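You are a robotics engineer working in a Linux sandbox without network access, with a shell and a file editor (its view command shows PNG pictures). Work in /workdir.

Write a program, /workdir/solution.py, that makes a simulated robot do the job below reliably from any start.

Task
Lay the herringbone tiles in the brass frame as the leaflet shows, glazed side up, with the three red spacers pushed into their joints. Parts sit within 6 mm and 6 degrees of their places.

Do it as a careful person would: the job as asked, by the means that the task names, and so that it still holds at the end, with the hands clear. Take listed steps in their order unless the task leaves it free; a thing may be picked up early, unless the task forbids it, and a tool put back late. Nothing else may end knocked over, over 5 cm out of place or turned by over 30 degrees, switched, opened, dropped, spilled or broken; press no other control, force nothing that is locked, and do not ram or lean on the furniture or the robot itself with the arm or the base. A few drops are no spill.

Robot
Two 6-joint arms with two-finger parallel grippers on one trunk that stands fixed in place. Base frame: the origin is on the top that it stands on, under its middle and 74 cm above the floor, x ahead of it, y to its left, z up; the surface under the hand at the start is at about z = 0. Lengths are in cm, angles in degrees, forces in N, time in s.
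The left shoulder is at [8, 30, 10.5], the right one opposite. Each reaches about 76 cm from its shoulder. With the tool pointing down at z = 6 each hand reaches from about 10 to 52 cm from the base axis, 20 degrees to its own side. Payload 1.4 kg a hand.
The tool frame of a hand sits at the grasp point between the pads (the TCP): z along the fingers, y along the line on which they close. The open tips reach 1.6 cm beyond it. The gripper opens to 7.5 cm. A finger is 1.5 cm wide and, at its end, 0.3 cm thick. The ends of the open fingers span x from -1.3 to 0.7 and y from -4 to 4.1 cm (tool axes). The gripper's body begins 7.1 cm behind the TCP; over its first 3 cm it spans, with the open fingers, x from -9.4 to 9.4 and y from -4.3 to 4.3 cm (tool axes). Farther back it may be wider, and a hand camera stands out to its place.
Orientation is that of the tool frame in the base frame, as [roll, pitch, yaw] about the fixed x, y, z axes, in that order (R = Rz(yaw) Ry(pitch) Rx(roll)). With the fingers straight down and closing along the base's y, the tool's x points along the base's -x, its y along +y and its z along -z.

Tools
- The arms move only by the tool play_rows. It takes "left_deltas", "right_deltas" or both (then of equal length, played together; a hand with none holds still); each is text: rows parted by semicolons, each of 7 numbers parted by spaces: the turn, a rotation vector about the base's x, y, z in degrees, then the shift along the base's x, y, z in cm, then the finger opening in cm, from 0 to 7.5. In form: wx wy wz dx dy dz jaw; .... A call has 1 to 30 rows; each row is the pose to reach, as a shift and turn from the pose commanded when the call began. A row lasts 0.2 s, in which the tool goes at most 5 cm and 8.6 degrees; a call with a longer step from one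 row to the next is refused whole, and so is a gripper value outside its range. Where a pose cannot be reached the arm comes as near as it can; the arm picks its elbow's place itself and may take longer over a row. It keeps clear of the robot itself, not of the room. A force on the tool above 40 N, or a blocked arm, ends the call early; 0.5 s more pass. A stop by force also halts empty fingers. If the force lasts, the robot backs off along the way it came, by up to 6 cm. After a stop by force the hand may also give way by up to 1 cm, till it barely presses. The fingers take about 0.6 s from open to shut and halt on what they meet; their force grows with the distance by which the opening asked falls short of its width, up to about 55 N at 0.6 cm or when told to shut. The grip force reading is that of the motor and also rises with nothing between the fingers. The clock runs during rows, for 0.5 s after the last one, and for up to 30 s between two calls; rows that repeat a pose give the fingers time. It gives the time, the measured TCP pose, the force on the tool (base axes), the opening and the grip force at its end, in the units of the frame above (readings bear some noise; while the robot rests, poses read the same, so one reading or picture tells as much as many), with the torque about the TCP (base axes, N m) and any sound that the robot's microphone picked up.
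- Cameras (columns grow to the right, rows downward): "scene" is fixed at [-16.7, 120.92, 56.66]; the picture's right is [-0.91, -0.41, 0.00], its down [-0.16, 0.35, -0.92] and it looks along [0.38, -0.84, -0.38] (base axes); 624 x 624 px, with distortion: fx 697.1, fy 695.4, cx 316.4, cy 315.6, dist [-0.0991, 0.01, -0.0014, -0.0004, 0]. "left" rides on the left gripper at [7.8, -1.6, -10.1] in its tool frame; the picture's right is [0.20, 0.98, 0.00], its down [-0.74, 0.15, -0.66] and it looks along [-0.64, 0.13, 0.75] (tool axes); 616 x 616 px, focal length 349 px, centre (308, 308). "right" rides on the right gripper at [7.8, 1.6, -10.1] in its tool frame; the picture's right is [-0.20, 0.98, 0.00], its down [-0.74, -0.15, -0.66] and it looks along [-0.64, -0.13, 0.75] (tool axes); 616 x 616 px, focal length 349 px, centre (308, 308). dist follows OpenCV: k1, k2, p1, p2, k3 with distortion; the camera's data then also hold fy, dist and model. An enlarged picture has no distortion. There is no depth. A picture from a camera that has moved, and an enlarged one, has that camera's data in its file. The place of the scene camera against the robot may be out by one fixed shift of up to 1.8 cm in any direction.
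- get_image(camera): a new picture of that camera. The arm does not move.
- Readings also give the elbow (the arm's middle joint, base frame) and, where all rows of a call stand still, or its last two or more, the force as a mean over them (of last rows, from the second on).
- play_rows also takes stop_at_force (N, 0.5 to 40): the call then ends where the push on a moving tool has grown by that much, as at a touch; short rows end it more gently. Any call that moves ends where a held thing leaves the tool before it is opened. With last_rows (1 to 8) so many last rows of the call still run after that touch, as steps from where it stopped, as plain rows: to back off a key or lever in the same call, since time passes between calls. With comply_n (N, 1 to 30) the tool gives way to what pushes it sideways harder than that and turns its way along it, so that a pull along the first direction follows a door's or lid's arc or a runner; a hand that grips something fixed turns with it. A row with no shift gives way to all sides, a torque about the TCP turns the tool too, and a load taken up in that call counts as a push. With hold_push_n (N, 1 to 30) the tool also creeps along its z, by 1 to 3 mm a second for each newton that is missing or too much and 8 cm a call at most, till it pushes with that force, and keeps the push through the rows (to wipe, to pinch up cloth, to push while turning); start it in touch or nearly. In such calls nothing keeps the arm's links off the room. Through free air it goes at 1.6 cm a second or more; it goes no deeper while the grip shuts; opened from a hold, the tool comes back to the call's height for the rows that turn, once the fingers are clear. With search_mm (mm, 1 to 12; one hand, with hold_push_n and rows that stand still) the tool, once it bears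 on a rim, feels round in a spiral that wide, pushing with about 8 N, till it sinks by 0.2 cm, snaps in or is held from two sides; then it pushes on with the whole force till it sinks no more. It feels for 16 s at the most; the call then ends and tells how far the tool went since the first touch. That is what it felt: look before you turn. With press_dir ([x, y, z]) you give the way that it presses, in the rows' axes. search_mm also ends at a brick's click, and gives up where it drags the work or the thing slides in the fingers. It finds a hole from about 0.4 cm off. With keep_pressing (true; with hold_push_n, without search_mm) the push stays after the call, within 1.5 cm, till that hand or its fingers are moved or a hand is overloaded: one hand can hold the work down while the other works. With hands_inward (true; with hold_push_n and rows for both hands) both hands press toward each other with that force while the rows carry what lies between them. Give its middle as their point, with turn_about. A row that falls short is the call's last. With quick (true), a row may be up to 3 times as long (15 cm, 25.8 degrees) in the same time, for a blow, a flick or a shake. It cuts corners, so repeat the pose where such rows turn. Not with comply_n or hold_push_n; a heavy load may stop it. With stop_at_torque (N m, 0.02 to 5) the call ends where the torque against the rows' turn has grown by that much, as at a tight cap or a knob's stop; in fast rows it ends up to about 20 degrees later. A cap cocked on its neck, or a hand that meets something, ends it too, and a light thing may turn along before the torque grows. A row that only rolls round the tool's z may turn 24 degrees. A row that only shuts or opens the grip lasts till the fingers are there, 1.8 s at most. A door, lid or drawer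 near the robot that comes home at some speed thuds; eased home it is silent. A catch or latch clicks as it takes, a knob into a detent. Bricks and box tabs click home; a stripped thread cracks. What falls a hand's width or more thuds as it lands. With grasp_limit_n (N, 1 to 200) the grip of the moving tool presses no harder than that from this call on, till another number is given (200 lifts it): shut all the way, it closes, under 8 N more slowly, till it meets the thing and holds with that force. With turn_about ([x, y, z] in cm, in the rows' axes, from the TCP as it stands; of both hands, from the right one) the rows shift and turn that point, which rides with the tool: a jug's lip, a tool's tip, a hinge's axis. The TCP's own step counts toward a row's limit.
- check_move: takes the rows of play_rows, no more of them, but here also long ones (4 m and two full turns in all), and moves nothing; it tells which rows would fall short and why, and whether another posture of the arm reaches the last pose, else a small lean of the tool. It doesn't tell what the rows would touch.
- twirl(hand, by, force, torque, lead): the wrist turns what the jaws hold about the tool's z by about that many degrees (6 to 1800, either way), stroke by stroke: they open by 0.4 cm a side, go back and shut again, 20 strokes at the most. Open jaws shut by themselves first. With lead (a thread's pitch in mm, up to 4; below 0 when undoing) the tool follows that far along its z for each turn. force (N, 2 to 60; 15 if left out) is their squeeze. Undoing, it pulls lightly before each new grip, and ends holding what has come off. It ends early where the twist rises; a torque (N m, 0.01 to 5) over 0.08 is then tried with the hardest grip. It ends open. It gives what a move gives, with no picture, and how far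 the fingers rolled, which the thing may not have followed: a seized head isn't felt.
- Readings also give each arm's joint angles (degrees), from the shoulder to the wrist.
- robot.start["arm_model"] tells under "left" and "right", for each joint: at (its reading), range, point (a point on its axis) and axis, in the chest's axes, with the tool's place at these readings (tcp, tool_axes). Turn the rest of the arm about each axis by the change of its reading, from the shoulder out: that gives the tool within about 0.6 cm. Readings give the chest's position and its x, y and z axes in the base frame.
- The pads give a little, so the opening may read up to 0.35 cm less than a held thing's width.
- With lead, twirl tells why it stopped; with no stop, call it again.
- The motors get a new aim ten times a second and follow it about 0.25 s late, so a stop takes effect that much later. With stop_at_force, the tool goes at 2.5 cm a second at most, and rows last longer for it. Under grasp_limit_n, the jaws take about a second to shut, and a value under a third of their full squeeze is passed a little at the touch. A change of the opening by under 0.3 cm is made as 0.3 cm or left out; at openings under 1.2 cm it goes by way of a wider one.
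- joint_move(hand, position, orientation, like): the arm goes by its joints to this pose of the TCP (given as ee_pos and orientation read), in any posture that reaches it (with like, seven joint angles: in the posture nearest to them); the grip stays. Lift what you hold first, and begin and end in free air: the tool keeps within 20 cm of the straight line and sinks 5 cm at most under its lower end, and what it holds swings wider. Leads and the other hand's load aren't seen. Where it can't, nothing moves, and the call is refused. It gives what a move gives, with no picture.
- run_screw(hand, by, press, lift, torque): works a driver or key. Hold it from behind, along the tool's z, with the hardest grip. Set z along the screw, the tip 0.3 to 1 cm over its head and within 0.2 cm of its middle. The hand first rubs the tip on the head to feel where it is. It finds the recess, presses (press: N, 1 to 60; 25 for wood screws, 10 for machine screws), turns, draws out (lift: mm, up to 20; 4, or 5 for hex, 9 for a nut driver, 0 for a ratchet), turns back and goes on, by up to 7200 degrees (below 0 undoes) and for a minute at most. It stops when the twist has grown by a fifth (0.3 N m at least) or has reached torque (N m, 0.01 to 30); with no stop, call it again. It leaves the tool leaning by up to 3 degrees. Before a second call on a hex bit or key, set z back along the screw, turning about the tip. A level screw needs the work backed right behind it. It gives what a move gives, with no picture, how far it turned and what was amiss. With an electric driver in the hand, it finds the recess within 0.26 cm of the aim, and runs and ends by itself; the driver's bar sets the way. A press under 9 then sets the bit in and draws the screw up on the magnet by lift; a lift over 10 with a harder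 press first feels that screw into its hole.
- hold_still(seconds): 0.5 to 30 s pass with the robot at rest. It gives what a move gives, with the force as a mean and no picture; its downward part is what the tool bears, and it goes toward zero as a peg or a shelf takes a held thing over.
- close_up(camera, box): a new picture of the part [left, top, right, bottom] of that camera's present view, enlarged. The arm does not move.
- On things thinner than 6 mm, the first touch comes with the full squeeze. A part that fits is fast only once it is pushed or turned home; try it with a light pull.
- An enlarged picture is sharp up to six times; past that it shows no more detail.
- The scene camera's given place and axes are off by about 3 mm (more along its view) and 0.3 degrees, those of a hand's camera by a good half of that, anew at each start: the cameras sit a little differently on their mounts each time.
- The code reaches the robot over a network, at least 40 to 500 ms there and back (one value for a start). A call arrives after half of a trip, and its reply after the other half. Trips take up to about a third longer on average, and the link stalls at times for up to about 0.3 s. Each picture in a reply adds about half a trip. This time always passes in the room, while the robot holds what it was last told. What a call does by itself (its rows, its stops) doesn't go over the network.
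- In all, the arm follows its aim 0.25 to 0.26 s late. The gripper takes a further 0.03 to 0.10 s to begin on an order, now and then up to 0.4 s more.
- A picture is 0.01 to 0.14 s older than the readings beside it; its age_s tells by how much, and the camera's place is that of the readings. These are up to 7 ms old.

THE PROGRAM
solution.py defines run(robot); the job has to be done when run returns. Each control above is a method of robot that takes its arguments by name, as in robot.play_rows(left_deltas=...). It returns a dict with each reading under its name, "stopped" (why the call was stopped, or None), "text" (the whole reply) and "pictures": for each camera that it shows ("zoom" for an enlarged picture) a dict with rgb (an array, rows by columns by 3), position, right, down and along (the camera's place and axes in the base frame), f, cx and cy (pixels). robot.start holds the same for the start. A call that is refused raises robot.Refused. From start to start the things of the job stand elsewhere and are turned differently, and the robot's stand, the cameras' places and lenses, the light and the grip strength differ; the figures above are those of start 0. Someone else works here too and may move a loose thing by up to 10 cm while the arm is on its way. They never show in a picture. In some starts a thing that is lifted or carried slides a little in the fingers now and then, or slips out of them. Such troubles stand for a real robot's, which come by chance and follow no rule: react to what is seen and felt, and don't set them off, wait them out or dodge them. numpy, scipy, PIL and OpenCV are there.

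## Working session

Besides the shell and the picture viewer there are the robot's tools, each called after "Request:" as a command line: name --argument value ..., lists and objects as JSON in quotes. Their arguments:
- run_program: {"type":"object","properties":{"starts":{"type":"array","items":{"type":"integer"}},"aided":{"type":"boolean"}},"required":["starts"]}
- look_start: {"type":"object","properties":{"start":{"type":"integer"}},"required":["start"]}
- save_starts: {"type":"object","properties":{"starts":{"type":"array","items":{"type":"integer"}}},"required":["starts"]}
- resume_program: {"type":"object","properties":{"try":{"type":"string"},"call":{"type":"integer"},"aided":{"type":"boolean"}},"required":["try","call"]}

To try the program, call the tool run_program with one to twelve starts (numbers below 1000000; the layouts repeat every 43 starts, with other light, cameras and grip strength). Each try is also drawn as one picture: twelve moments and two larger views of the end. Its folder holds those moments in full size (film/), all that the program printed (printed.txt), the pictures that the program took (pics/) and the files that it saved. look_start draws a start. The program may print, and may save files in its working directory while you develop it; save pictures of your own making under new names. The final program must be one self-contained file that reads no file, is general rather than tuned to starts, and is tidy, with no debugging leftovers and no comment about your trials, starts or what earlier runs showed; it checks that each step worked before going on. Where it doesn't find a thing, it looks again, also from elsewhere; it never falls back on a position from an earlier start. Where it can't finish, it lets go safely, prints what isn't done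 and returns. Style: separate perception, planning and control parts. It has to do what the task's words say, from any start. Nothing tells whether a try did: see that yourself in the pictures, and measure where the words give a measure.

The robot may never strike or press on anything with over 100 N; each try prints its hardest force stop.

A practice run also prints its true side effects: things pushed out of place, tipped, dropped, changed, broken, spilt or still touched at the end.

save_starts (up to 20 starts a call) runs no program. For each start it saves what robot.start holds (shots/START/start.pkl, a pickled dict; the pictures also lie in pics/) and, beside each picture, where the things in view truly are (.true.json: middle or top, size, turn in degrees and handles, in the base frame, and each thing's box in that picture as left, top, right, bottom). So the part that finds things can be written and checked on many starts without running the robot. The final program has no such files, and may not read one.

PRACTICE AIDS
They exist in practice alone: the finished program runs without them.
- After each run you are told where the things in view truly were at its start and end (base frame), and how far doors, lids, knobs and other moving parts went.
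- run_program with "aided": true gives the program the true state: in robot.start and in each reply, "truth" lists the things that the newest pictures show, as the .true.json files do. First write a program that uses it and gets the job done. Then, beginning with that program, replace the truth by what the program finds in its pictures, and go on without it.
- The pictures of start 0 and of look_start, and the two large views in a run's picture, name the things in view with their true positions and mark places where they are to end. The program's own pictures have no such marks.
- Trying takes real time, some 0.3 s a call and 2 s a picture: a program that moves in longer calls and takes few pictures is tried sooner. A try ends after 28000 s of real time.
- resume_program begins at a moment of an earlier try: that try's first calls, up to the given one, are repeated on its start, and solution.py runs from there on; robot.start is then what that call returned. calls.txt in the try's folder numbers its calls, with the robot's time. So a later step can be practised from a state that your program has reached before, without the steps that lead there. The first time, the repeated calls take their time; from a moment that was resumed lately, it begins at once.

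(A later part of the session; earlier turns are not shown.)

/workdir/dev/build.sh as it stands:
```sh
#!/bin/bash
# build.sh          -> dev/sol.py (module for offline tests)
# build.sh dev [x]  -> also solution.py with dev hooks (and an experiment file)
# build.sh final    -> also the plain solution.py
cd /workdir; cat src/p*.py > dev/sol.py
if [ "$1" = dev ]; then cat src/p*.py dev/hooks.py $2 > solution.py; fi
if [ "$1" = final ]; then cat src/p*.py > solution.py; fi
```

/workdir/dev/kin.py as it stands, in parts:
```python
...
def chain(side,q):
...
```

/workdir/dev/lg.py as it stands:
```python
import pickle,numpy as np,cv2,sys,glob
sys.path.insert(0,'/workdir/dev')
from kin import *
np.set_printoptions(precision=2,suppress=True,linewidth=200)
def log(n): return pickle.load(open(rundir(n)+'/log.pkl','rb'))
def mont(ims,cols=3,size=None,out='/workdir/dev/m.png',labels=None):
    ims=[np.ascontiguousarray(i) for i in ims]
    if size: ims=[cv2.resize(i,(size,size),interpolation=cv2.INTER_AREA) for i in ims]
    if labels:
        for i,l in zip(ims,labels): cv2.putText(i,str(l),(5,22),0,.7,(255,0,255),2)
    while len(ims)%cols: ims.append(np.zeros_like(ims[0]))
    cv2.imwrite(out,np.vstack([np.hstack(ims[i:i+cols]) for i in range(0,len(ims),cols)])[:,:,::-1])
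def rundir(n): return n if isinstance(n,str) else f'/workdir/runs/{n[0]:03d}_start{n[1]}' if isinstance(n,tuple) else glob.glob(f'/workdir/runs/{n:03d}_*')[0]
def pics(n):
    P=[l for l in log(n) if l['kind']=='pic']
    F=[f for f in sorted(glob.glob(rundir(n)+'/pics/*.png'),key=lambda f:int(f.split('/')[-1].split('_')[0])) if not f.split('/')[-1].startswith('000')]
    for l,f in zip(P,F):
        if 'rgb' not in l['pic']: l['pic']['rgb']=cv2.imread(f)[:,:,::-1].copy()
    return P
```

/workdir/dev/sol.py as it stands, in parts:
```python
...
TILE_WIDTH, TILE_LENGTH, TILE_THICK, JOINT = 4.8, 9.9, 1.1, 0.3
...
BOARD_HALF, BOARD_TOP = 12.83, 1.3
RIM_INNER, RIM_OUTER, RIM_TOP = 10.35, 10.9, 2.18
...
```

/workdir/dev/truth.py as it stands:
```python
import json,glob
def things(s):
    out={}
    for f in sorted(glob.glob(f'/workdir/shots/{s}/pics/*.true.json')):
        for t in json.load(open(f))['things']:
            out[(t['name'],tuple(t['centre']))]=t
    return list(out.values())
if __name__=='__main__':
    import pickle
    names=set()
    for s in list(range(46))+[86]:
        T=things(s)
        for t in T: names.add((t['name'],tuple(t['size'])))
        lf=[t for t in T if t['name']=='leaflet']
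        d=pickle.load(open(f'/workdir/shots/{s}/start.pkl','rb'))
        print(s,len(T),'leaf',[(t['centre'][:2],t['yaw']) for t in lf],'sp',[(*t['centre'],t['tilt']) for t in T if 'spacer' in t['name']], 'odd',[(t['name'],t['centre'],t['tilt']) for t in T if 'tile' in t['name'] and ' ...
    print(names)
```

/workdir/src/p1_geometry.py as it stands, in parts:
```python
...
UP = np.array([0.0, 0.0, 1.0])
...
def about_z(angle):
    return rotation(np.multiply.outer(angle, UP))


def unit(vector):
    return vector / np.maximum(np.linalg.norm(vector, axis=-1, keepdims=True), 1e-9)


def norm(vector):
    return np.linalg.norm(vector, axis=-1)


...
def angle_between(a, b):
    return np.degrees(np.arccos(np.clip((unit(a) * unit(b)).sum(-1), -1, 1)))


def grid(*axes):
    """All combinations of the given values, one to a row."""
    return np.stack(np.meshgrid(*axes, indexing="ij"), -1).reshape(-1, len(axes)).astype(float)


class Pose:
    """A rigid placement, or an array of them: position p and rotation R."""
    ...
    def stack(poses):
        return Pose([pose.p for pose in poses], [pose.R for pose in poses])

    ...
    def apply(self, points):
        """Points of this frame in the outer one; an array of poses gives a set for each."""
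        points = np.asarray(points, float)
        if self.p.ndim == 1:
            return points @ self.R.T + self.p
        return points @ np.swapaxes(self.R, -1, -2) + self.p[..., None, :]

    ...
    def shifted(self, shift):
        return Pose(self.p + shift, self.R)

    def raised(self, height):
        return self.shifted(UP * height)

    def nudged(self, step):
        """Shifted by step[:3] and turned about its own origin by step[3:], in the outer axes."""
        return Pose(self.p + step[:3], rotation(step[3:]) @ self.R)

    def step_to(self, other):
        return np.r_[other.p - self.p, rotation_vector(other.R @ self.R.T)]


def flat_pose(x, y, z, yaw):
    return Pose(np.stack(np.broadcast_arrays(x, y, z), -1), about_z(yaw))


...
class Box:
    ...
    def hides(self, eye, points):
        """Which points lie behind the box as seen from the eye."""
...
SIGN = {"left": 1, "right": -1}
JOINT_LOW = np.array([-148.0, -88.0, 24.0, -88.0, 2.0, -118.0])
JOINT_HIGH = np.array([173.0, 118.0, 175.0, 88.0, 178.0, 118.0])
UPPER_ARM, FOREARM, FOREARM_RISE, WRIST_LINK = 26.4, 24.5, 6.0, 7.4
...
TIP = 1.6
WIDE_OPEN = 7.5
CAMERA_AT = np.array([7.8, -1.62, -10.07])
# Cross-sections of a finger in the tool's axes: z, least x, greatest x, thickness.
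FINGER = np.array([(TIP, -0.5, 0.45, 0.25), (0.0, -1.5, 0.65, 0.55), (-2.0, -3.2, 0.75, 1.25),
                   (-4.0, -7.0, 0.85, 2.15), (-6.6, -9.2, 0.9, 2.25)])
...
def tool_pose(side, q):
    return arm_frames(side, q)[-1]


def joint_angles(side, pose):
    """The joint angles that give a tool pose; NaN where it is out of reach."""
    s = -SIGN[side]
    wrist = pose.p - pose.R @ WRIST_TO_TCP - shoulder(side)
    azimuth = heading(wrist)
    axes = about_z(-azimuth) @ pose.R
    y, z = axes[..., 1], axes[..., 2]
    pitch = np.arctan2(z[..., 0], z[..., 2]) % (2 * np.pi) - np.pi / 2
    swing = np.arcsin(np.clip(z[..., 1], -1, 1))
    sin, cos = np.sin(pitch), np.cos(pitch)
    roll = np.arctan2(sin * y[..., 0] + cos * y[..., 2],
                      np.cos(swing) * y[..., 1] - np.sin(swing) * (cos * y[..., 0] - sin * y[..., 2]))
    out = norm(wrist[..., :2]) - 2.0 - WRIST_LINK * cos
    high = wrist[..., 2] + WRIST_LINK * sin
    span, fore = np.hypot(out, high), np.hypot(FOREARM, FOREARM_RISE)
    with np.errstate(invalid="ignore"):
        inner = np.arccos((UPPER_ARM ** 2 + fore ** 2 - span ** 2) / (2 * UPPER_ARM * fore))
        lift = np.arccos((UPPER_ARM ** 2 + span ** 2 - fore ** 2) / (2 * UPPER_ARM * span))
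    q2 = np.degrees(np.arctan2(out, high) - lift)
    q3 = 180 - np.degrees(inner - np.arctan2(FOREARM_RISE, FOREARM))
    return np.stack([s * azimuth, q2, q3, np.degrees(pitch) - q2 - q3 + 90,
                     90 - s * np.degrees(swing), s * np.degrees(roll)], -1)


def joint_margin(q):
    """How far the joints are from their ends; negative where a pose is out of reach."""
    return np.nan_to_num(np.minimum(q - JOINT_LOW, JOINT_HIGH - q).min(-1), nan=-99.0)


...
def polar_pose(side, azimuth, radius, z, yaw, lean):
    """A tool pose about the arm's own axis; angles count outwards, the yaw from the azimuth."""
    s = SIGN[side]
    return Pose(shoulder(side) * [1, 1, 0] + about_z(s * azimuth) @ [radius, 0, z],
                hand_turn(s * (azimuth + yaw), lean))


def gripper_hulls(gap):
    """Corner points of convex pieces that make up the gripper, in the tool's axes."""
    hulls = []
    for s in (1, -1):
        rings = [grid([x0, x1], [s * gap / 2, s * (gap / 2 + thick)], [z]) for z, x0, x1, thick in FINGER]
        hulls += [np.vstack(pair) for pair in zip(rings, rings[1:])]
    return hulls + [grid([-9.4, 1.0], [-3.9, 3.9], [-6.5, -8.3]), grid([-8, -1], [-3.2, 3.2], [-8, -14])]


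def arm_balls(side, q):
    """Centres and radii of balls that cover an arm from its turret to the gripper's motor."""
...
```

```bash
cd /workdir; python3 - <<'E'
s=open('src/p1_geometry.py').read()
s=s.replace('''    with np.errstate(invalid="ignore"):
        inner = np.arccos((UPPER_ARM ** 2 + fore ** 2 - span ** 2) / (2 * UPPER_ARM * fore))
        lift = np.arccos((UPPER_ARM ** 2 + span ** 2 - fore ** 2) / (2 * UPPER_ARM * span))
''','''    inner = np.arccos(np.clip((UPPER_ARM ** 2 + fore ** 2 - span ** 2) / (2 * UPPER_ARM * fore), -1, 1))
    lift = np.arccos(np.clip((UPPER_ARM ** 2 + span ** 2 - fore ** 2) / (2 * UPPER_ARM * span), -1, 1))
''').replace('''a tool pose; NaN where it is out of reach."""''','''a tool pose; out of reach they lie beyond the joints' ends."""''')
s=s.replace("np.nan_to_num(np.minimum(q - JOINT_LOW, JOINT_HIGH - q).min(-1), nan=-99.0)","np.minimum(q - JOINT_LOW, JOINT_HIGH - q).min(-1)")
s=s.replace("(TIP, -0.5, 0.45, 0.25), (0.0, -1.5, 0.65, 0.55)","(TIP, -0.45, 0.65, 0.25), (0.0, -1.4, 0.7, 0.55)")
s=s.replace("CAMERA_AT = np.array([7.8, -1.62, -10.07])\n","")
s=s.replace('''def gripper_hulls''','''def nominal_mount(side):
    """The hand camera's pose in the tool's axes, as built."""
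    s = SIGN[side]
    along, right = unit(np.array([-0.643, 0.133 * s, 0.754])), np.array([0.203 * s, 0.979, 0.0])
    down = unit(np.cross(along, right))
    return Pose([7.8, -1.62 * s, -10.07], np.stack([np.cross(down, along), down, along], 1))


def gripper_hulls''')
s+='''class Calibration:
    """How an arm's true tool pose follows from the readings of its joints.

    The values are the joints' offsets, the sag of three joints under the hand's weight,
    a misplacement of the hand on the wrist and one of the arm's foot.
    """
    SPREAD = np.r_[[2.2] * 6, [1.2] * 3, [0.3] * 3, [0.5] * 3, [0.15] * 3]

    def __init__(self, side, values=None):
        self.side = side
        self.values = np.zeros(len(self.SPREAD)) if values is None else values

    def bend(self, q):
        upper = np.radians(q[..., 1])
        fore = np.radians(q[..., 1] + q[..., 2] - 90 - 14)
        hand = np.radians(q[..., 1] + q[..., 2] + q[..., 3] - 90)
        lever4 = 14 * np.cos(hand)
        lever3 = lever4 + 25 * np.cos(fore)
        levers = np.stack([lever3 + UPPER_ARM * np.sin(upper), lever3, lever4], -1) / 30
        bend = np.broadcast_to(self.values[:6], q.shape).copy()
        bend[..., 1:4] += self.values[6:9] * levers
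        return bend

    def true_pose(self, q):
        pose = tool_pose(self.side, q + self.bend(q)) @ Pose().nudged(self.values[9:15])
        return pose.shifted(self.values[15:])

    def angles_for(self, pose):
        q = joint_angles(self.side, pose.shifted(-self.values[15:]) @ Pose().nudged(self.values[9:15]).inverse)
        return q - self.bend(q - self.bend(q))

    def jacobian(self, q):
        pose = self.true_pose(q)
        return np.stack([pose.step_to(Calibration(self.side, self.values + step).true_pose(q)) / 0.01
                         for step in np.eye(len(self.values)) * 0.01], 1)


'''
open('src/p1_geometry.py','w').write(s)
E
cat > src/p2_pictures.py <<'E'
# ======================================================================================
# Perception: pictures and colours
# ======================================================================================

WOOD_CAST = np.array([0.115, 0.0, -0.22])
TIP_MARKS = np.array([[0.6, -3.89, 1.4], [0.6, 3.89, 1.4]])


class Camera:
    """A pinhole camera; the columns of its rotation are the picture's right, down and along."""

    def __init__(self, pose, f, centre):
        self.pose, self.f, self.centre = pose, f, np.array(centre, float)

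    def at(self, pose):
        return Camera(pose, self.f, self.centre)

    def project(self, points):
        local = self.pose.local(points)
        depth = np.maximum(local[..., 2:], 0.05)
        return self.centre + self.f * local[..., :2] / depth, local[..., 2]

    def rays(self, pixels):
        flat = (np.asarray(pixels, float) - self.centre) / self.f
        return unit(np.concatenate([flat, np.ones_like(flat[..., :1])], -1) @ self.pose.R.T)

    def on_level(self, pixels, z):
        """Where the pixels' rays meet a level plane; far away if they don't."""
        rays = self.rays(pixels)
        return self.pose.p + rays * (self.pose.p[2] - z) / np.maximum(-rays[..., 2:], 1e-3)

    def elevation(self, points):
        return 90 - angle_between(self.pose.p - points, UP)


def sample(image, pixels, order=1):
    """The image's values at pixel positions; zero outside it."""
    where = [pixels[..., 1] - 0.5, pixels[..., 0] - 0.5]
    if image.ndim == 2:
        return map_coordinates(image, where, order=order, output=np.float32, cval=0.0)
    return np.stack([sample(image[..., k], pixels, order) for k in range(image.shape[2])], -1)


def fill_hull(mask, camera, points, value=1):
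    pixels, depth = camera.project(points)
    if (depth > 0.5).sum() >= 3:
        corners = np.clip(pixels[depth > 0.5] - 0.5, -5000, 5000).round().astype(np.int32)
        cv2.fillConvexPoly(mask, cv2.convexHull(corners), value)


def grow(mask, pixels):
    shape = cv2.getStructuringElement(cv2.MORPH_ELLIPSE, (2 * pixels + 1, 2 * pixels + 1))
    return cv2.dilate(mask.astype(np.uint8), shape).astype(bool)


def blobs(mask, least_area):
    """The pixel positions of each connected part of a mask."""
    count, labels, stats, _ = cv2.connectedComponentsWithStats(mask.astype(np.uint8))
    for k in range(1, count):
        x, y, w, h, area = stats[k]
        if area >= least_area:
            yield np.argwhere(labels[y:y + h, x:x + w] == k)[:, ::-1] + [x + 0.5, y + 0.5]


class Optics:
    """What is learnt about one hand's camera: its colour cast and how it sits on the gripper."""

    def __init__(self, side):
        self.side, self.gains, self.mount = side, np.ones(3, np.float32), nominal_mount(side)

    def calibrate(self, pictures):
        self.balance_on_wood(pictures)
        self.aim_at_fingertips([p for p in pictures if p.gap > WIDE_OPEN - 0.05])

    def balance_on_wood(self, pictures):
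        logs = np.log(np.vstack([cv2.blur(p.raw[:260], (5, 5))[::4, ::4].reshape(-1, 3) for p in pictures]) + 3.0)
        logs = logs[(logs[:, 1] > np.log(80)) & (logs.max(1) < np.log(250))]
        casts, cast = logs - logs[:, 1:2], WOOD_CAST
        for reach in (0.16, 0.1, 0.06, 0.04):
            near = norm(casts - cast) < reach
            cast = np.median(casts[near], axis=0) if near.sum() > 100 else cast
        self.gains = np.exp(WOOD_CAST - cast).astype(np.float32)

    def aim_at_fingertips(self, pictures):
        """Moves the mount so that the open fingers' tips fall where the pictures show them."""
        nominal = pictures[0].lens.at(nominal_mount(self.side))
        expected = nominal.project(TIP_MARKS)[0]
        found = [[tip for p in pictures if (tip := find_fingertip(p.raw, at)) is not None] for at in expected]
        seen = np.array([np.median(tips, axis=0) if tips else at for tips, at in zip(found, expected)])
        weight = np.array([[2.0 if tips else 0.2] for tips in found])

        def misfit(step):
            pixels = nominal.at(nominal.pose.nudged(step)).project(TIP_MARKS)[0]
            return np.r_[((pixels - seen) * weight).ravel(), step / np.repeat([0.12, 0.3], 3)]

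        self.mount = nominal.pose.nudged(least_squares(misfit, np.zeros(6)).x)


def find_fingertip(rgb, expected):
    """The middle of the last bit of a dark finger, if it stands out from what is behind it."""
    u, v = expected.astype(int)
    grey = cv2.resize(rgb[v - 16:v + 22, u - 20:u + 20].mean(2).astype(np.float32), None, fx=4, fy=4,
                      interpolation=cv2.INTER_CUBIC)
    dark, light = np.percentile(grey[-40:], 12), np.median(grey[:80])
    if light < 1.5 * dark or np.percentile(grey[:24], 5) < (dark + light) / 2:
        return None
    parts = [b for b in blobs(grey < (dark + light) / 2, 1200) if b[:, 1].max() > len(grey) - 2]
    if len(parts) != 1 or not 12 < np.ptp(parts[0][:640, 1]) < 56:
        return None
    return parts[0][:640].mean(0) / 4 + [u - 20, v - 16]


class Picture:
    """A hand camera's picture with the state of the robot at that moment."""

    def __init__(self, data, optics, angles, gap):
        self.raw, self.optics, self.side = np.asarray(data["rgb"]), optics, optics.side
        self.lens = Camera(Pose(), data["f"], (data["cx"], data["cy"]))
        self.angles, self.q, self.gap = angles, angles[optics.side], gap

    def camera(self, tool):
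        return self.lens.at(tool @ self.optics.mount)

    @cached_property
    def rgb(self):
        return cv2.GaussianBlur(self.raw.astype(np.float32), (0, 0), 0.6) * self.optics.gains

    @cached_property
    def tones(self):
        """Red and blue against green, and brightness, as logarithms; blown-out pixels are white."""
        logs = np.log(cv2.GaussianBlur(self.rgb, (0, 0), 0.7) + 3)
        keep = np.clip((252.0 - self.raw.min(2)) / 12, 0, 1).astype(np.float32)
        return (logs[..., 0] - logs[..., 1]) * keep, (logs[..., 2] - logs[..., 1]) * keep, logs[..., 1]

    @cached_property
    def yellowness(self):
        return (self.rgb[..., 0] + self.rgb[..., 1]) / 2 - self.rgb[..., 2]

    @cached_property
    def level(self):
        """The brightness of the table, or of the picture where little of the table shows."""
        red, blue, bright = self.tones
        wood = (np.hypot(red - WOOD_CAST[0], blue - WOOD_CAST[2]) < 0.07) & self.clear
        return np.median(bright[wood if wood.sum() > 3000 else self.clear])

    @cached_property
    def colours(self):
        red, blue, bright = self.tones
        lit = bright > self.level - 0.55
        grey = (red - blue < 0.2) & (red - blue > -0.2) & (np.abs(red) < 0.11)
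        return {"teal": (red < -0.16) & (blue > -0.2) & (blue < 0.25) & (bright > np.log(18)),
                "white": grey & lit,
                "grey": grey,
                "red": (red > 0.42) & (blue > -0.25 - 0.2 * red) & (self.rgb[..., 0] > 25),
                "brass": (blue < -0.36) & (red < 0.25) & (red > 0.0) & (bright > self.level - 0.9)}

    @cached_property
    def fingers(self):
        mask = np.zeros(self.raw.shape[:2], np.uint8)
        for hull in gripper_hulls(self.gap):
            fill_hull(mask, self.camera(Pose()), hull)
        return grow(mask, int(3 * self.lens.f / 350))

    @cached_property
    def clear(self):
        """Where no part of the robot is in the way."""
        camera = self.camera(tool_pose(self.side, self.q))
        mask = self.fingers.astype(np.uint8)
        ball = unit(grid([-1, 0, 1], [-1, 0, 1], [-1, 0, 1]))
        for side, q in self.angles.items():
            centres, radii = arm_balls(side, q)
            parts = slice(0, 8 if side == self.side else None)
            for centre, radius in zip(centres[parts], radii[parts]):
                fill_hull(mask, camera, centre + ball * (radius + 0.6))
        return mask == 0


# ======================================================================================
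# Perception: things with straight edges
# ======================================================================================

def edge_samples(across, level, half_length, count, outward):
    """Points, directions and outward directions along an edge that crosses the x axis."""
    along = np.linspace(-half_length, half_length, count)
    points = np.stack([np.full(count, across), along, np.full(count, level)], 1)
    return np.stack([points, np.tile([0.0, 1, 0], (count, 1)), np.tile([outward, 0.0, 0], (count, 1))], 1)


def refine_peak(values, index):
    rows = np.arange(len(values))
    before, at, after = (values[rows, np.clip(index + k, 0, values.shape[1] - 1)] for k in (-1, 0, 1))
    return index + np.clip(0.5 * (before - after) / np.minimum(before - 2 * at + after, -1e-9), -0.5, 0.5)


class Tile:
    """A tile; its pose is that of the middle of its glazed face, x along its length."""
    EASED = 0.02
    NOISE = 0.8

    def __init__(self, colour, long, pose):
        self.colour, self.long, self.pose = colour, long, pose
        self.half = np.array([TILE_LENGTH if long else TILE_WIDTH, TILE_WIDTH, TILE_THICK]) / 2
        self.period = 180 if long else 90
        self.sightings, self.slot = 0, None

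    def __str__(self):
        return f"{'long' if self.long else 'square'} {self.colour} tile"

    def like(self, other):
        return (self.colour, self.long) == (other.colour, other.long)

    def boxes(self, pose=None, margin=0.0):
        return [Box((pose or self.pose) @ Pose([0, 0, -self.half[2]]), self.half + margin)]

    def face(self, inset=0.5):
        """Points all over the glazed face, in the tile's axes."""
        x, y = self.half[:2] - inset
        return grid(np.linspace(-x, x, 9 if self.long else 5), np.linspace(-y, y, 5), [0])

    def edges(self, eye):
        parts = []
        for k in range(4):
            across, along = self.half[k % 2], self.half[1 - k % 2]
            parts.append(edge_samples(across - self.EASED, 0, along - 0.35, 20 if along > 3 else 12, 1)
                         @ about_z(90.0 * k).T)
        return parts

    @staticmethod
    def locate_edge(picture, pixels):
        """The first clear change of colour on the way out of the face."""
        profile = sample(picture.rgb, pixels).mean(1)
        change = norm(np.gradient(profile, axis=1)) / (profile[:, :3].mean((1, 2))[:, None] + 30)
        least = np.maximum(0.016, 0.22 * change.max(1, keepdims=True))
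        peak = (change[:, 1:-1] >= np.maximum(change[:, :-2], change[:, 2:])) & (change[:, 1:-1] > least)
        return refine_peak(change, peak.argmax(1) + 1), peak.any(1)


class Frame:
    """The board with its brass rim; its pose lies on the table under the middle."""
    NOISE = 1.1

    def __init__(self, pose):
        self.pose = pose

    def boxes(self, pose=None, margin=0.0):
        pose = pose or self.pose
        middle, height = (RIM_INNER + RIM_OUTER) / 2, (RIM_TOP - BOARD_TOP) / 2
        bars = [Box(pose @ Pose(R=about_z(90.0 * k)) @ Pose([middle, 0, RIM_TOP - height]),
                    np.array([RIM_OUTER - middle, RIM_OUTER, height]) + margin) for k in range(4)]
        return bars + [Box(pose.raised(BOARD_TOP / 2), np.array([BOARD_HALF, BOARD_HALF, BOARD_TOP / 2]) + margin)]

    def edges(self, eye):
        """The outline of each brass bar as seen from the eye."""
        parts = []
        for k in range(4):
            turn = about_z(90.0 * k)
            side = eye @ turn[:, 0]
            inner = edge_samples(RIM_INNER, BOARD_TOP if side < RIM_INNER else RIM_TOP, 9.6, 32, -1)
            outer = edge_samples(RIM_OUTER, RIM_TOP if side < RIM_OUTER else BOARD_TOP, 10.0, 32, 1)
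            parts += [inner @ turn.T, outer @ turn.T]
        return parts

    @staticmethod
    def locate_edge(picture, pixels):
        """The steepest fall of yellowness."""
        fall = -np.gradient(sample(picture.yellowness, pixels).mean(1), axis=1) / np.exp(picture.level)
        index = fall[:, 1:-1].argmax(1) + 1
        return refine_peak(fall, index), fall[np.arange(len(fall)), index] > 0.012


Match = namedtuple("Match", "points pixels normals edge found")


def match_edges(picture, camera, body, pose, reach, blockers, usable):
    """Pairs the visible samples of a body's edges with edges of the picture within reach (cm)."""
    parts = body.edges(pose.local(camera.pose.p))
    edge = np.concatenate([np.full(len(part), k) for k, part in enumerate(parts)])
    points, along, outward = np.concatenate(parts).transpose(1, 0, 2)
    pixels, depth = camera.project(pose.apply(points))
    tangent = unit(camera.project(pose.apply(points + 0.01 * along))[0] - pixels)
    normals = tangent[:, ::-1] * [1, -1]
    scale = ((camera.project(pose.apply(points + 0.01 * outward))[0] - pixels) * normals).sum(1) / 0.01
    normals *= np.sign(scale)[:, None]
    span = np.clip(np.abs(scale) * reach, 0, 40) + 2.0
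    visible = (depth > 2) & (np.abs(scale) > 1.5)
    for offset in (-1.0, 0.0, 1.0):
        visible &= sample(usable, pixels + offset * normals * np.minimum(span, 3.5)[:, None], 0) > 0
    for box in blockers:
        visible &= ~box.hides(camera.pose.p, pose.apply(points))
    points, pixels, normals, tangent, span, edge = (
        values[visible] for values in (points, pixels, normals, tangent, span, edge))
    if not visible.any():
        return Match(points, pixels, normals, edge, np.zeros(0, bool))
    limit = np.ceil(span.max())
    steps = np.arange(-limit, limit + 0.1, 0.5)
    offsets = np.clip(steps, -span[:, None], span[:, None])
    probes = (pixels[:, None, None] + offsets[:, None, :, None] * normals[:, None, None]
              + np.array([-1.5, 0, 1.5])[:, None, None] * tangent[:, None, None])
    index, found = body.locate_edge(picture, np.clip(probes, 0.6, np.array(picture.raw.shape[1::-1]) - 0.6))
    offset = 0.5 * index - limit
    pixels = pixels + offset[:, None] * normals
    return Match(points, pixels, normals, edge, found & (np.abs(offset) < span - 0.4) & (sample(usable, pixels, 0) > 0))


def edge_errors(camera, pose, match):
    """The samples' distances from their edges in pixels, and how they change as the points move."""
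    points = pose.apply(match.points)
    local = camera.pose.local(points)
    flat = local[:, :2] / local[:, 2:]
    errors = ((camera.centre + camera.f * flat - match.pixels) * match.normals).sum(1)
    slope = np.column_stack([match.normals, -(flat * match.normals).sum(1)]) * camera.f / local[:, 2:]
    return errors, points, slope @ camera.pose.R.T


def motion_slopes(points, slopes, pivot):
    return np.hstack([slopes, np.radians(np.cross(points - pivot, slopes))])


Support = namedtuple("Support", "visible share edges")
Fit = namedtuple("Fit", "step covariance support")


def fit_edges(picture, tool, bodies, covariance, start, reaches, blockers=()):
    """Fits the tool's pose and the bodies' poses to the picture's edges.

    The result is a step of six values for the tool and for each body, weighed against the
    covariance of their present poses, and tells how well each body's edges were found.
    """
    prior = np.linalg.inv(covariance)
    step = np.array(start, float)
    usable = (picture.clear & ~grow(picture.colours["red"], 3)).astype(np.uint8)

    def placed():
        steps = step.reshape(-1, 6)
        return tool.nudged(steps[0]), [body.pose.nudged(s) for body, s in zip(bodies, steps[1:])]

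    for reach in reaches:
        hand, poses = placed()
        boxes = [body.boxes(pose, 0.04) for body, pose in zip(bodies, poses)]
        matches = [match_edges(picture, picture.camera(hand), body, pose, reach,
                               [*blockers, *itertools.chain(*boxes[:k], *boxes[k + 1:])], usable)
                   for k, (body, pose) in enumerate(zip(bodies, poses))]
        for softness in (1.0, 0.5, 0.25, 0.12):
            hand, poses = placed()
            information, pull, support = prior.copy(), -prior @ step, []
            for k, (body, pose, match) in enumerate(zip(bodies, poses, matches)):
                errors, points, slopes = edge_errors(picture.camera(hand), pose, match)
                rows = np.zeros((len(errors), len(step)))
                rows[:, :6] = -motion_slopes(points, slopes, hand.p)
                rows[:, 6 * k + 6:6 * k + 12] = motion_slopes(points, slopes, pose.p)
                tolerance = 0.6 + softness * reach * norm(slopes)
                weights = match.found / (1 + (errors / tolerance) ** 2) ** 2 / body.NOISE ** 2
                information += rows.T @ (rows * weights[:, None])
                pull -= rows.T @ (weights * errors)
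                good = match.found & (np.abs(errors) < 1.2)
                support.append(Support(len(good), good.sum() / max(len(good), 1),
                                       np.bincount(match.edge[good], minlength=8)))
            step += np.linalg.solve(information, pull)
    return Fit(step, np.linalg.inv(information), support)


def colour_share(picture, camera, tile, pose, blockers=()):
    """How much of a tile's face is in view, and how much of that has the tile's colour."""
    points = pose.apply(tile.face())
    pixels, depth = camera.project(points)
    seen = (depth > 2) & (sample((picture.clear & ~picture.colours["red"]).astype(np.uint8), pixels, 0) > 0)
    for box in blockers:
        seen &= ~box.hides(camera.pose.p, points)
    if not seen.any():
        return 0.0, 0.0
    return seen.mean(), sample(picture.colours[tile.colour].astype(np.uint8), pixels[seen], 0).mean()


def find_tiles(picture, camera, colour, mask, unknown, top):
    """Rough poses of flat tiles, with their faces at height top, that explain a colour mask."""
    scale, found = 5.0, []
    evidence = np.where(unknown, 0, np.where(mask, 1.0, -1.0)).astype(np.float32)
    for blob in blobs(mask & ~unknown, 120):
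        places = camera.on_level(blob[::max(1, len(blob) // 400)], top)
        low, high = places.min(0), places.max(0)
        middle = np.median(places, axis=0)
        if (high - low).max() > 34 or camera.elevation(middle) < 17 or norm(high - low) < 3.5:
            continue
        shape = ((high - low)[:2] * scale + 16 * scale).astype(int)
        origin = low - [8, 8, 0]
        cells = origin + grid(np.arange(shape[0]), np.arange(shape[1]), [0]) / scale
        pixels, depth = camera.project(cells)
        patch = (sample(evidence, pixels) * (depth > 1)).reshape(shape).astype(np.float32)
        reach = (np.abs(cells - (low + high) / 2) < (high - low) / 2 + 0.5).all(1).reshape(shape)
        sweep = (camera.pose.p - middle)[:2] * TILE_THICK / (camera.pose.p[2] - top + TILE_THICK)
        for _ in range(4):
            best = best_tile_shape(patch, reach, sweep, scale)
            if best is None:
                break
            long, yaw, cell = best
            found.append(Tile(colour, long, flat_pose(*(origin[:2] + cell / scale), top, yaw)))
    return found


def tile_outline(long, yaw, sweep, scale, margin):
    """A tile's face and the sides that show, as seen in the plane of the face."""
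    half = np.array([TILE_LENGTH if long else TILE_WIDTH, TILE_WIDTH]) / 2 + margin
    corners = grid([-1, 1], [-1, 1]) * half @ about_z(yaw)[:2, :2].T
    corners = (np.vstack([corners, corners + sweep]) * scale + 45)[:, ::-1]
    image = np.zeros((91, 91), np.uint8)
    cv2.fillConvexPoly(image, cv2.convexHull((corners * 16).astype(np.int32)), 255, cv2.LINE_AA, 4)
    return image.astype(np.float32) / 255


def best_tile_shape(patch, reach, sweep, scale):
    """The tile that best covers the patch's evidence; it is struck from the patch."""
    if (patch[reach] > 0).sum() < 11 * scale ** 2:
        return None

    def rate(long, yaw):
        inside = tile_outline(long, yaw, sweep, scale, -0.1)
        kernel = 1.4 * inside - 0.4 * tile_outline(long, yaw, sweep, scale, 0.6)
        score = np.where(reach, cv2.filter2D(patch, -1, kernel, borderType=cv2.BORDER_CONSTANT), -1e9)
        return score.max(), long, yaw, np.array(np.unravel_index(score.argmax(), score.shape))

    best = max((rate(long, yaw) for long in (True, False) for yaw in np.arange(0.0, 180 if long else 90, 15)),
               key=lambda rated: rated[0])
    for turn in (6, 3):
        best = max([best, rate(best[1], best[2] - turn), rate(best[1], best[2] + turn)], key=lambda rated: rated[0])
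    _, long, yaw, (i, j) = best
    cover = np.zeros(np.array(patch.shape) + 90, np.float32)
    cover[i:i + 91, j:j + 91] = tile_outline(long, yaw, sweep, scale, -0.1)
    cover = cover[45:-45, 45:-45] > 0.5
    hits, misses = (patch[cover] > 0.3).mean(), (patch[cover] < -0.3).mean()
    patch[grow(cover, 1)] = -0.2
    return (long, yaw, np.array([i, j])) if hits > 0.45 and misses < 0.3 * hits else None


E
cat > src/p3_belief.py <<'E'
# ======================================================================================
# Perception: the joint estimate of the arms' errors and the things' poses
# ======================================================================================

def spread(shift, turn, height=0.01, tilt=0.05):
    """The variances of a pose that is mostly free to slide and turn on a level."""
    return np.array([shift, shift, height, tilt, tilt, turn]) ** 2


class Belief:
    """A Kalman filter over both arms' calibrations and the poses of the frame and the tiles."""
    WOBBLE = np.repeat([0.1, 0.25], 3) ** 2

    def __init__(self):
        self.calibration = {side: Calibration(side) for side in SIGN}
        self.bodies = []
        self.covariance = np.diag(np.tile(Calibration.SPREAD ** 2, 2))

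    def rows(self, part):
        size = len(Calibration.SPREAD)
        if isinstance(part, str):
            return np.arange(size) + size * list(SIGN).index(part)
        return np.arange(6) + 2 * size + 6 * self.bodies.index(part)

    def add(self, body, variances):
        self.bodies.append(body)
        self.covariance = np.pad(self.covariance, (0, 6))
        self.loosen(body, variances)

    def remove(self, body):
        rows = self.rows(body)
        self.covariance = np.delete(np.delete(self.covariance, rows, 0), rows, 1)
        self.bodies.remove(body)

    def loosen(self, part, variances):
        rows = self.rows(part)
        self.covariance[rows, rows] += variances

    def relate(self, side, q, bodies):
        """How the poses of a tool and some bodies depend on the state, and their covariance."""
        link = np.zeros((6 + 6 * len(bodies), len(self.covariance)))
        link[:6, self.rows(side)] = self.calibration[side].jacobian(q)
        for k, body in enumerate(bodies):
            link[6 * k + 6:6 * k + 12, self.rows(body)] = np.eye(6)
        covariance = link @ self.covariance @ link.T
        covariance[:6, :6] += np.diag(self.WOBBLE)
        return link, covariance

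    def absorb(self, link, covariance, fit):
        gain = self.covariance @ link.T @ np.linalg.inv(covariance)
        step = gain @ fit.step
        self.covariance = self.covariance - gain @ (covariance - fit.covariance) @ gain.T
        self.covariance = (self.covariance + self.covariance.T) / 2
        for side, calibration in self.calibration.items():
            calibration.values = calibration.values + step[self.rows(side)]
        for body in self.bodies:
            body.pose = body.pose.nudged(step[self.rows(body)])


def doubt(covariance, k, offset):
    """How unsure the place of body k is, in cm, as seen from a tool that is offset away from it."""
    relative = np.zeros((3, len(covariance)))
    relative[:, :3], relative[:, 6 * k + 6:6 * k + 9] = -np.eye(3), np.eye(3)
    relative[:, 3:6] = np.radians(np.cross(np.eye(3), offset))
    return np.sqrt(np.trace(relative @ covariance @ relative.T))


E
dev/build.sh; cd dev; cat > ds.py <<'E'
from sol import *
import lg,pickle,json
from lg import mont
from truth import things
def survey(run):
    P=lg.pics(run); opt={s:Optics(s) for s in SIGN}; out=[]
    park={s:joint_angles(s,polar_pose(s,60,11,15,25,10)) for s in SIGN}
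    for l in P:
        ang=dict(park); ang[l['side']]=joint_angles(l['side'],Pose(l['p'],l['R']))
        out.append(Picture(l['pic'],opt[l['side']],ang,l['jaw']))
    for s in SIGN: opt[s].calibrate([p for p in out if p.side==s])
    return out
def draw(im,cam,body,pose=None,col=(255,0,255),k=1):
    pose=pose or body.pose
    for part in body.edges(pose.local(cam.pose.p)):
        uv,z=cam.project(pose.apply(part[:,0]))
        for u in uv[z>1]:
            if abs(u).max()<3000: cv2.circle(im,(int(u[0]*k),int(u[1]*k)),1,col,-1)
E
python3 - <<'E'
from ds import *
import time
ims=[]
for st in (28,15):
  P=survey((8,st))
  for s in SIGN: o=[p for p in P if p.side==s][0].optics; print(o.gains,nominal_mount(s).step_to(o.mount))
  for p in P[1:3]+P[5:8:2]+P[11:13]+P[15:17]:
    t=time.time()
    cam=p.camera(tool_pose(p.side,p.q)); im=p.rgb.clip(0,255).astype(np.uint8)
    for c,col in [('teal',(0,255,255)),('white',(255,255,255)),('red',(255,0,0)),('brass',(255,255,0))]: im[p.colours[c]]=col
    im[~p.clear]//=3
    for c in('teal','white'):
        for tl in find_tiles(p,cam,c,p.colours[c],~p.clear|p.colours['red'],1.1): draw(im,cam,tl)
    ims.append(im)
  print(time.time()-t)
mont(ims,cols=4,size=440)
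E
```

```text
[1.   1.   1.01] [-0.06  0.04  0.14 -0.11  0.04  0.14]
[1.02 1.   0.99] [-0.16 -0.1   0.2   0.02 -0.04  0.1 ]
0.6588976383209229
[1.01 1.   1.01] [ 0.07 -0.05 -0.1   0.03  0.02  0.03]
[0.96 1.   1.06] [ 0.02 -0.12 -0.03  0.16  0.    0.13]
0.3454005718231201
```

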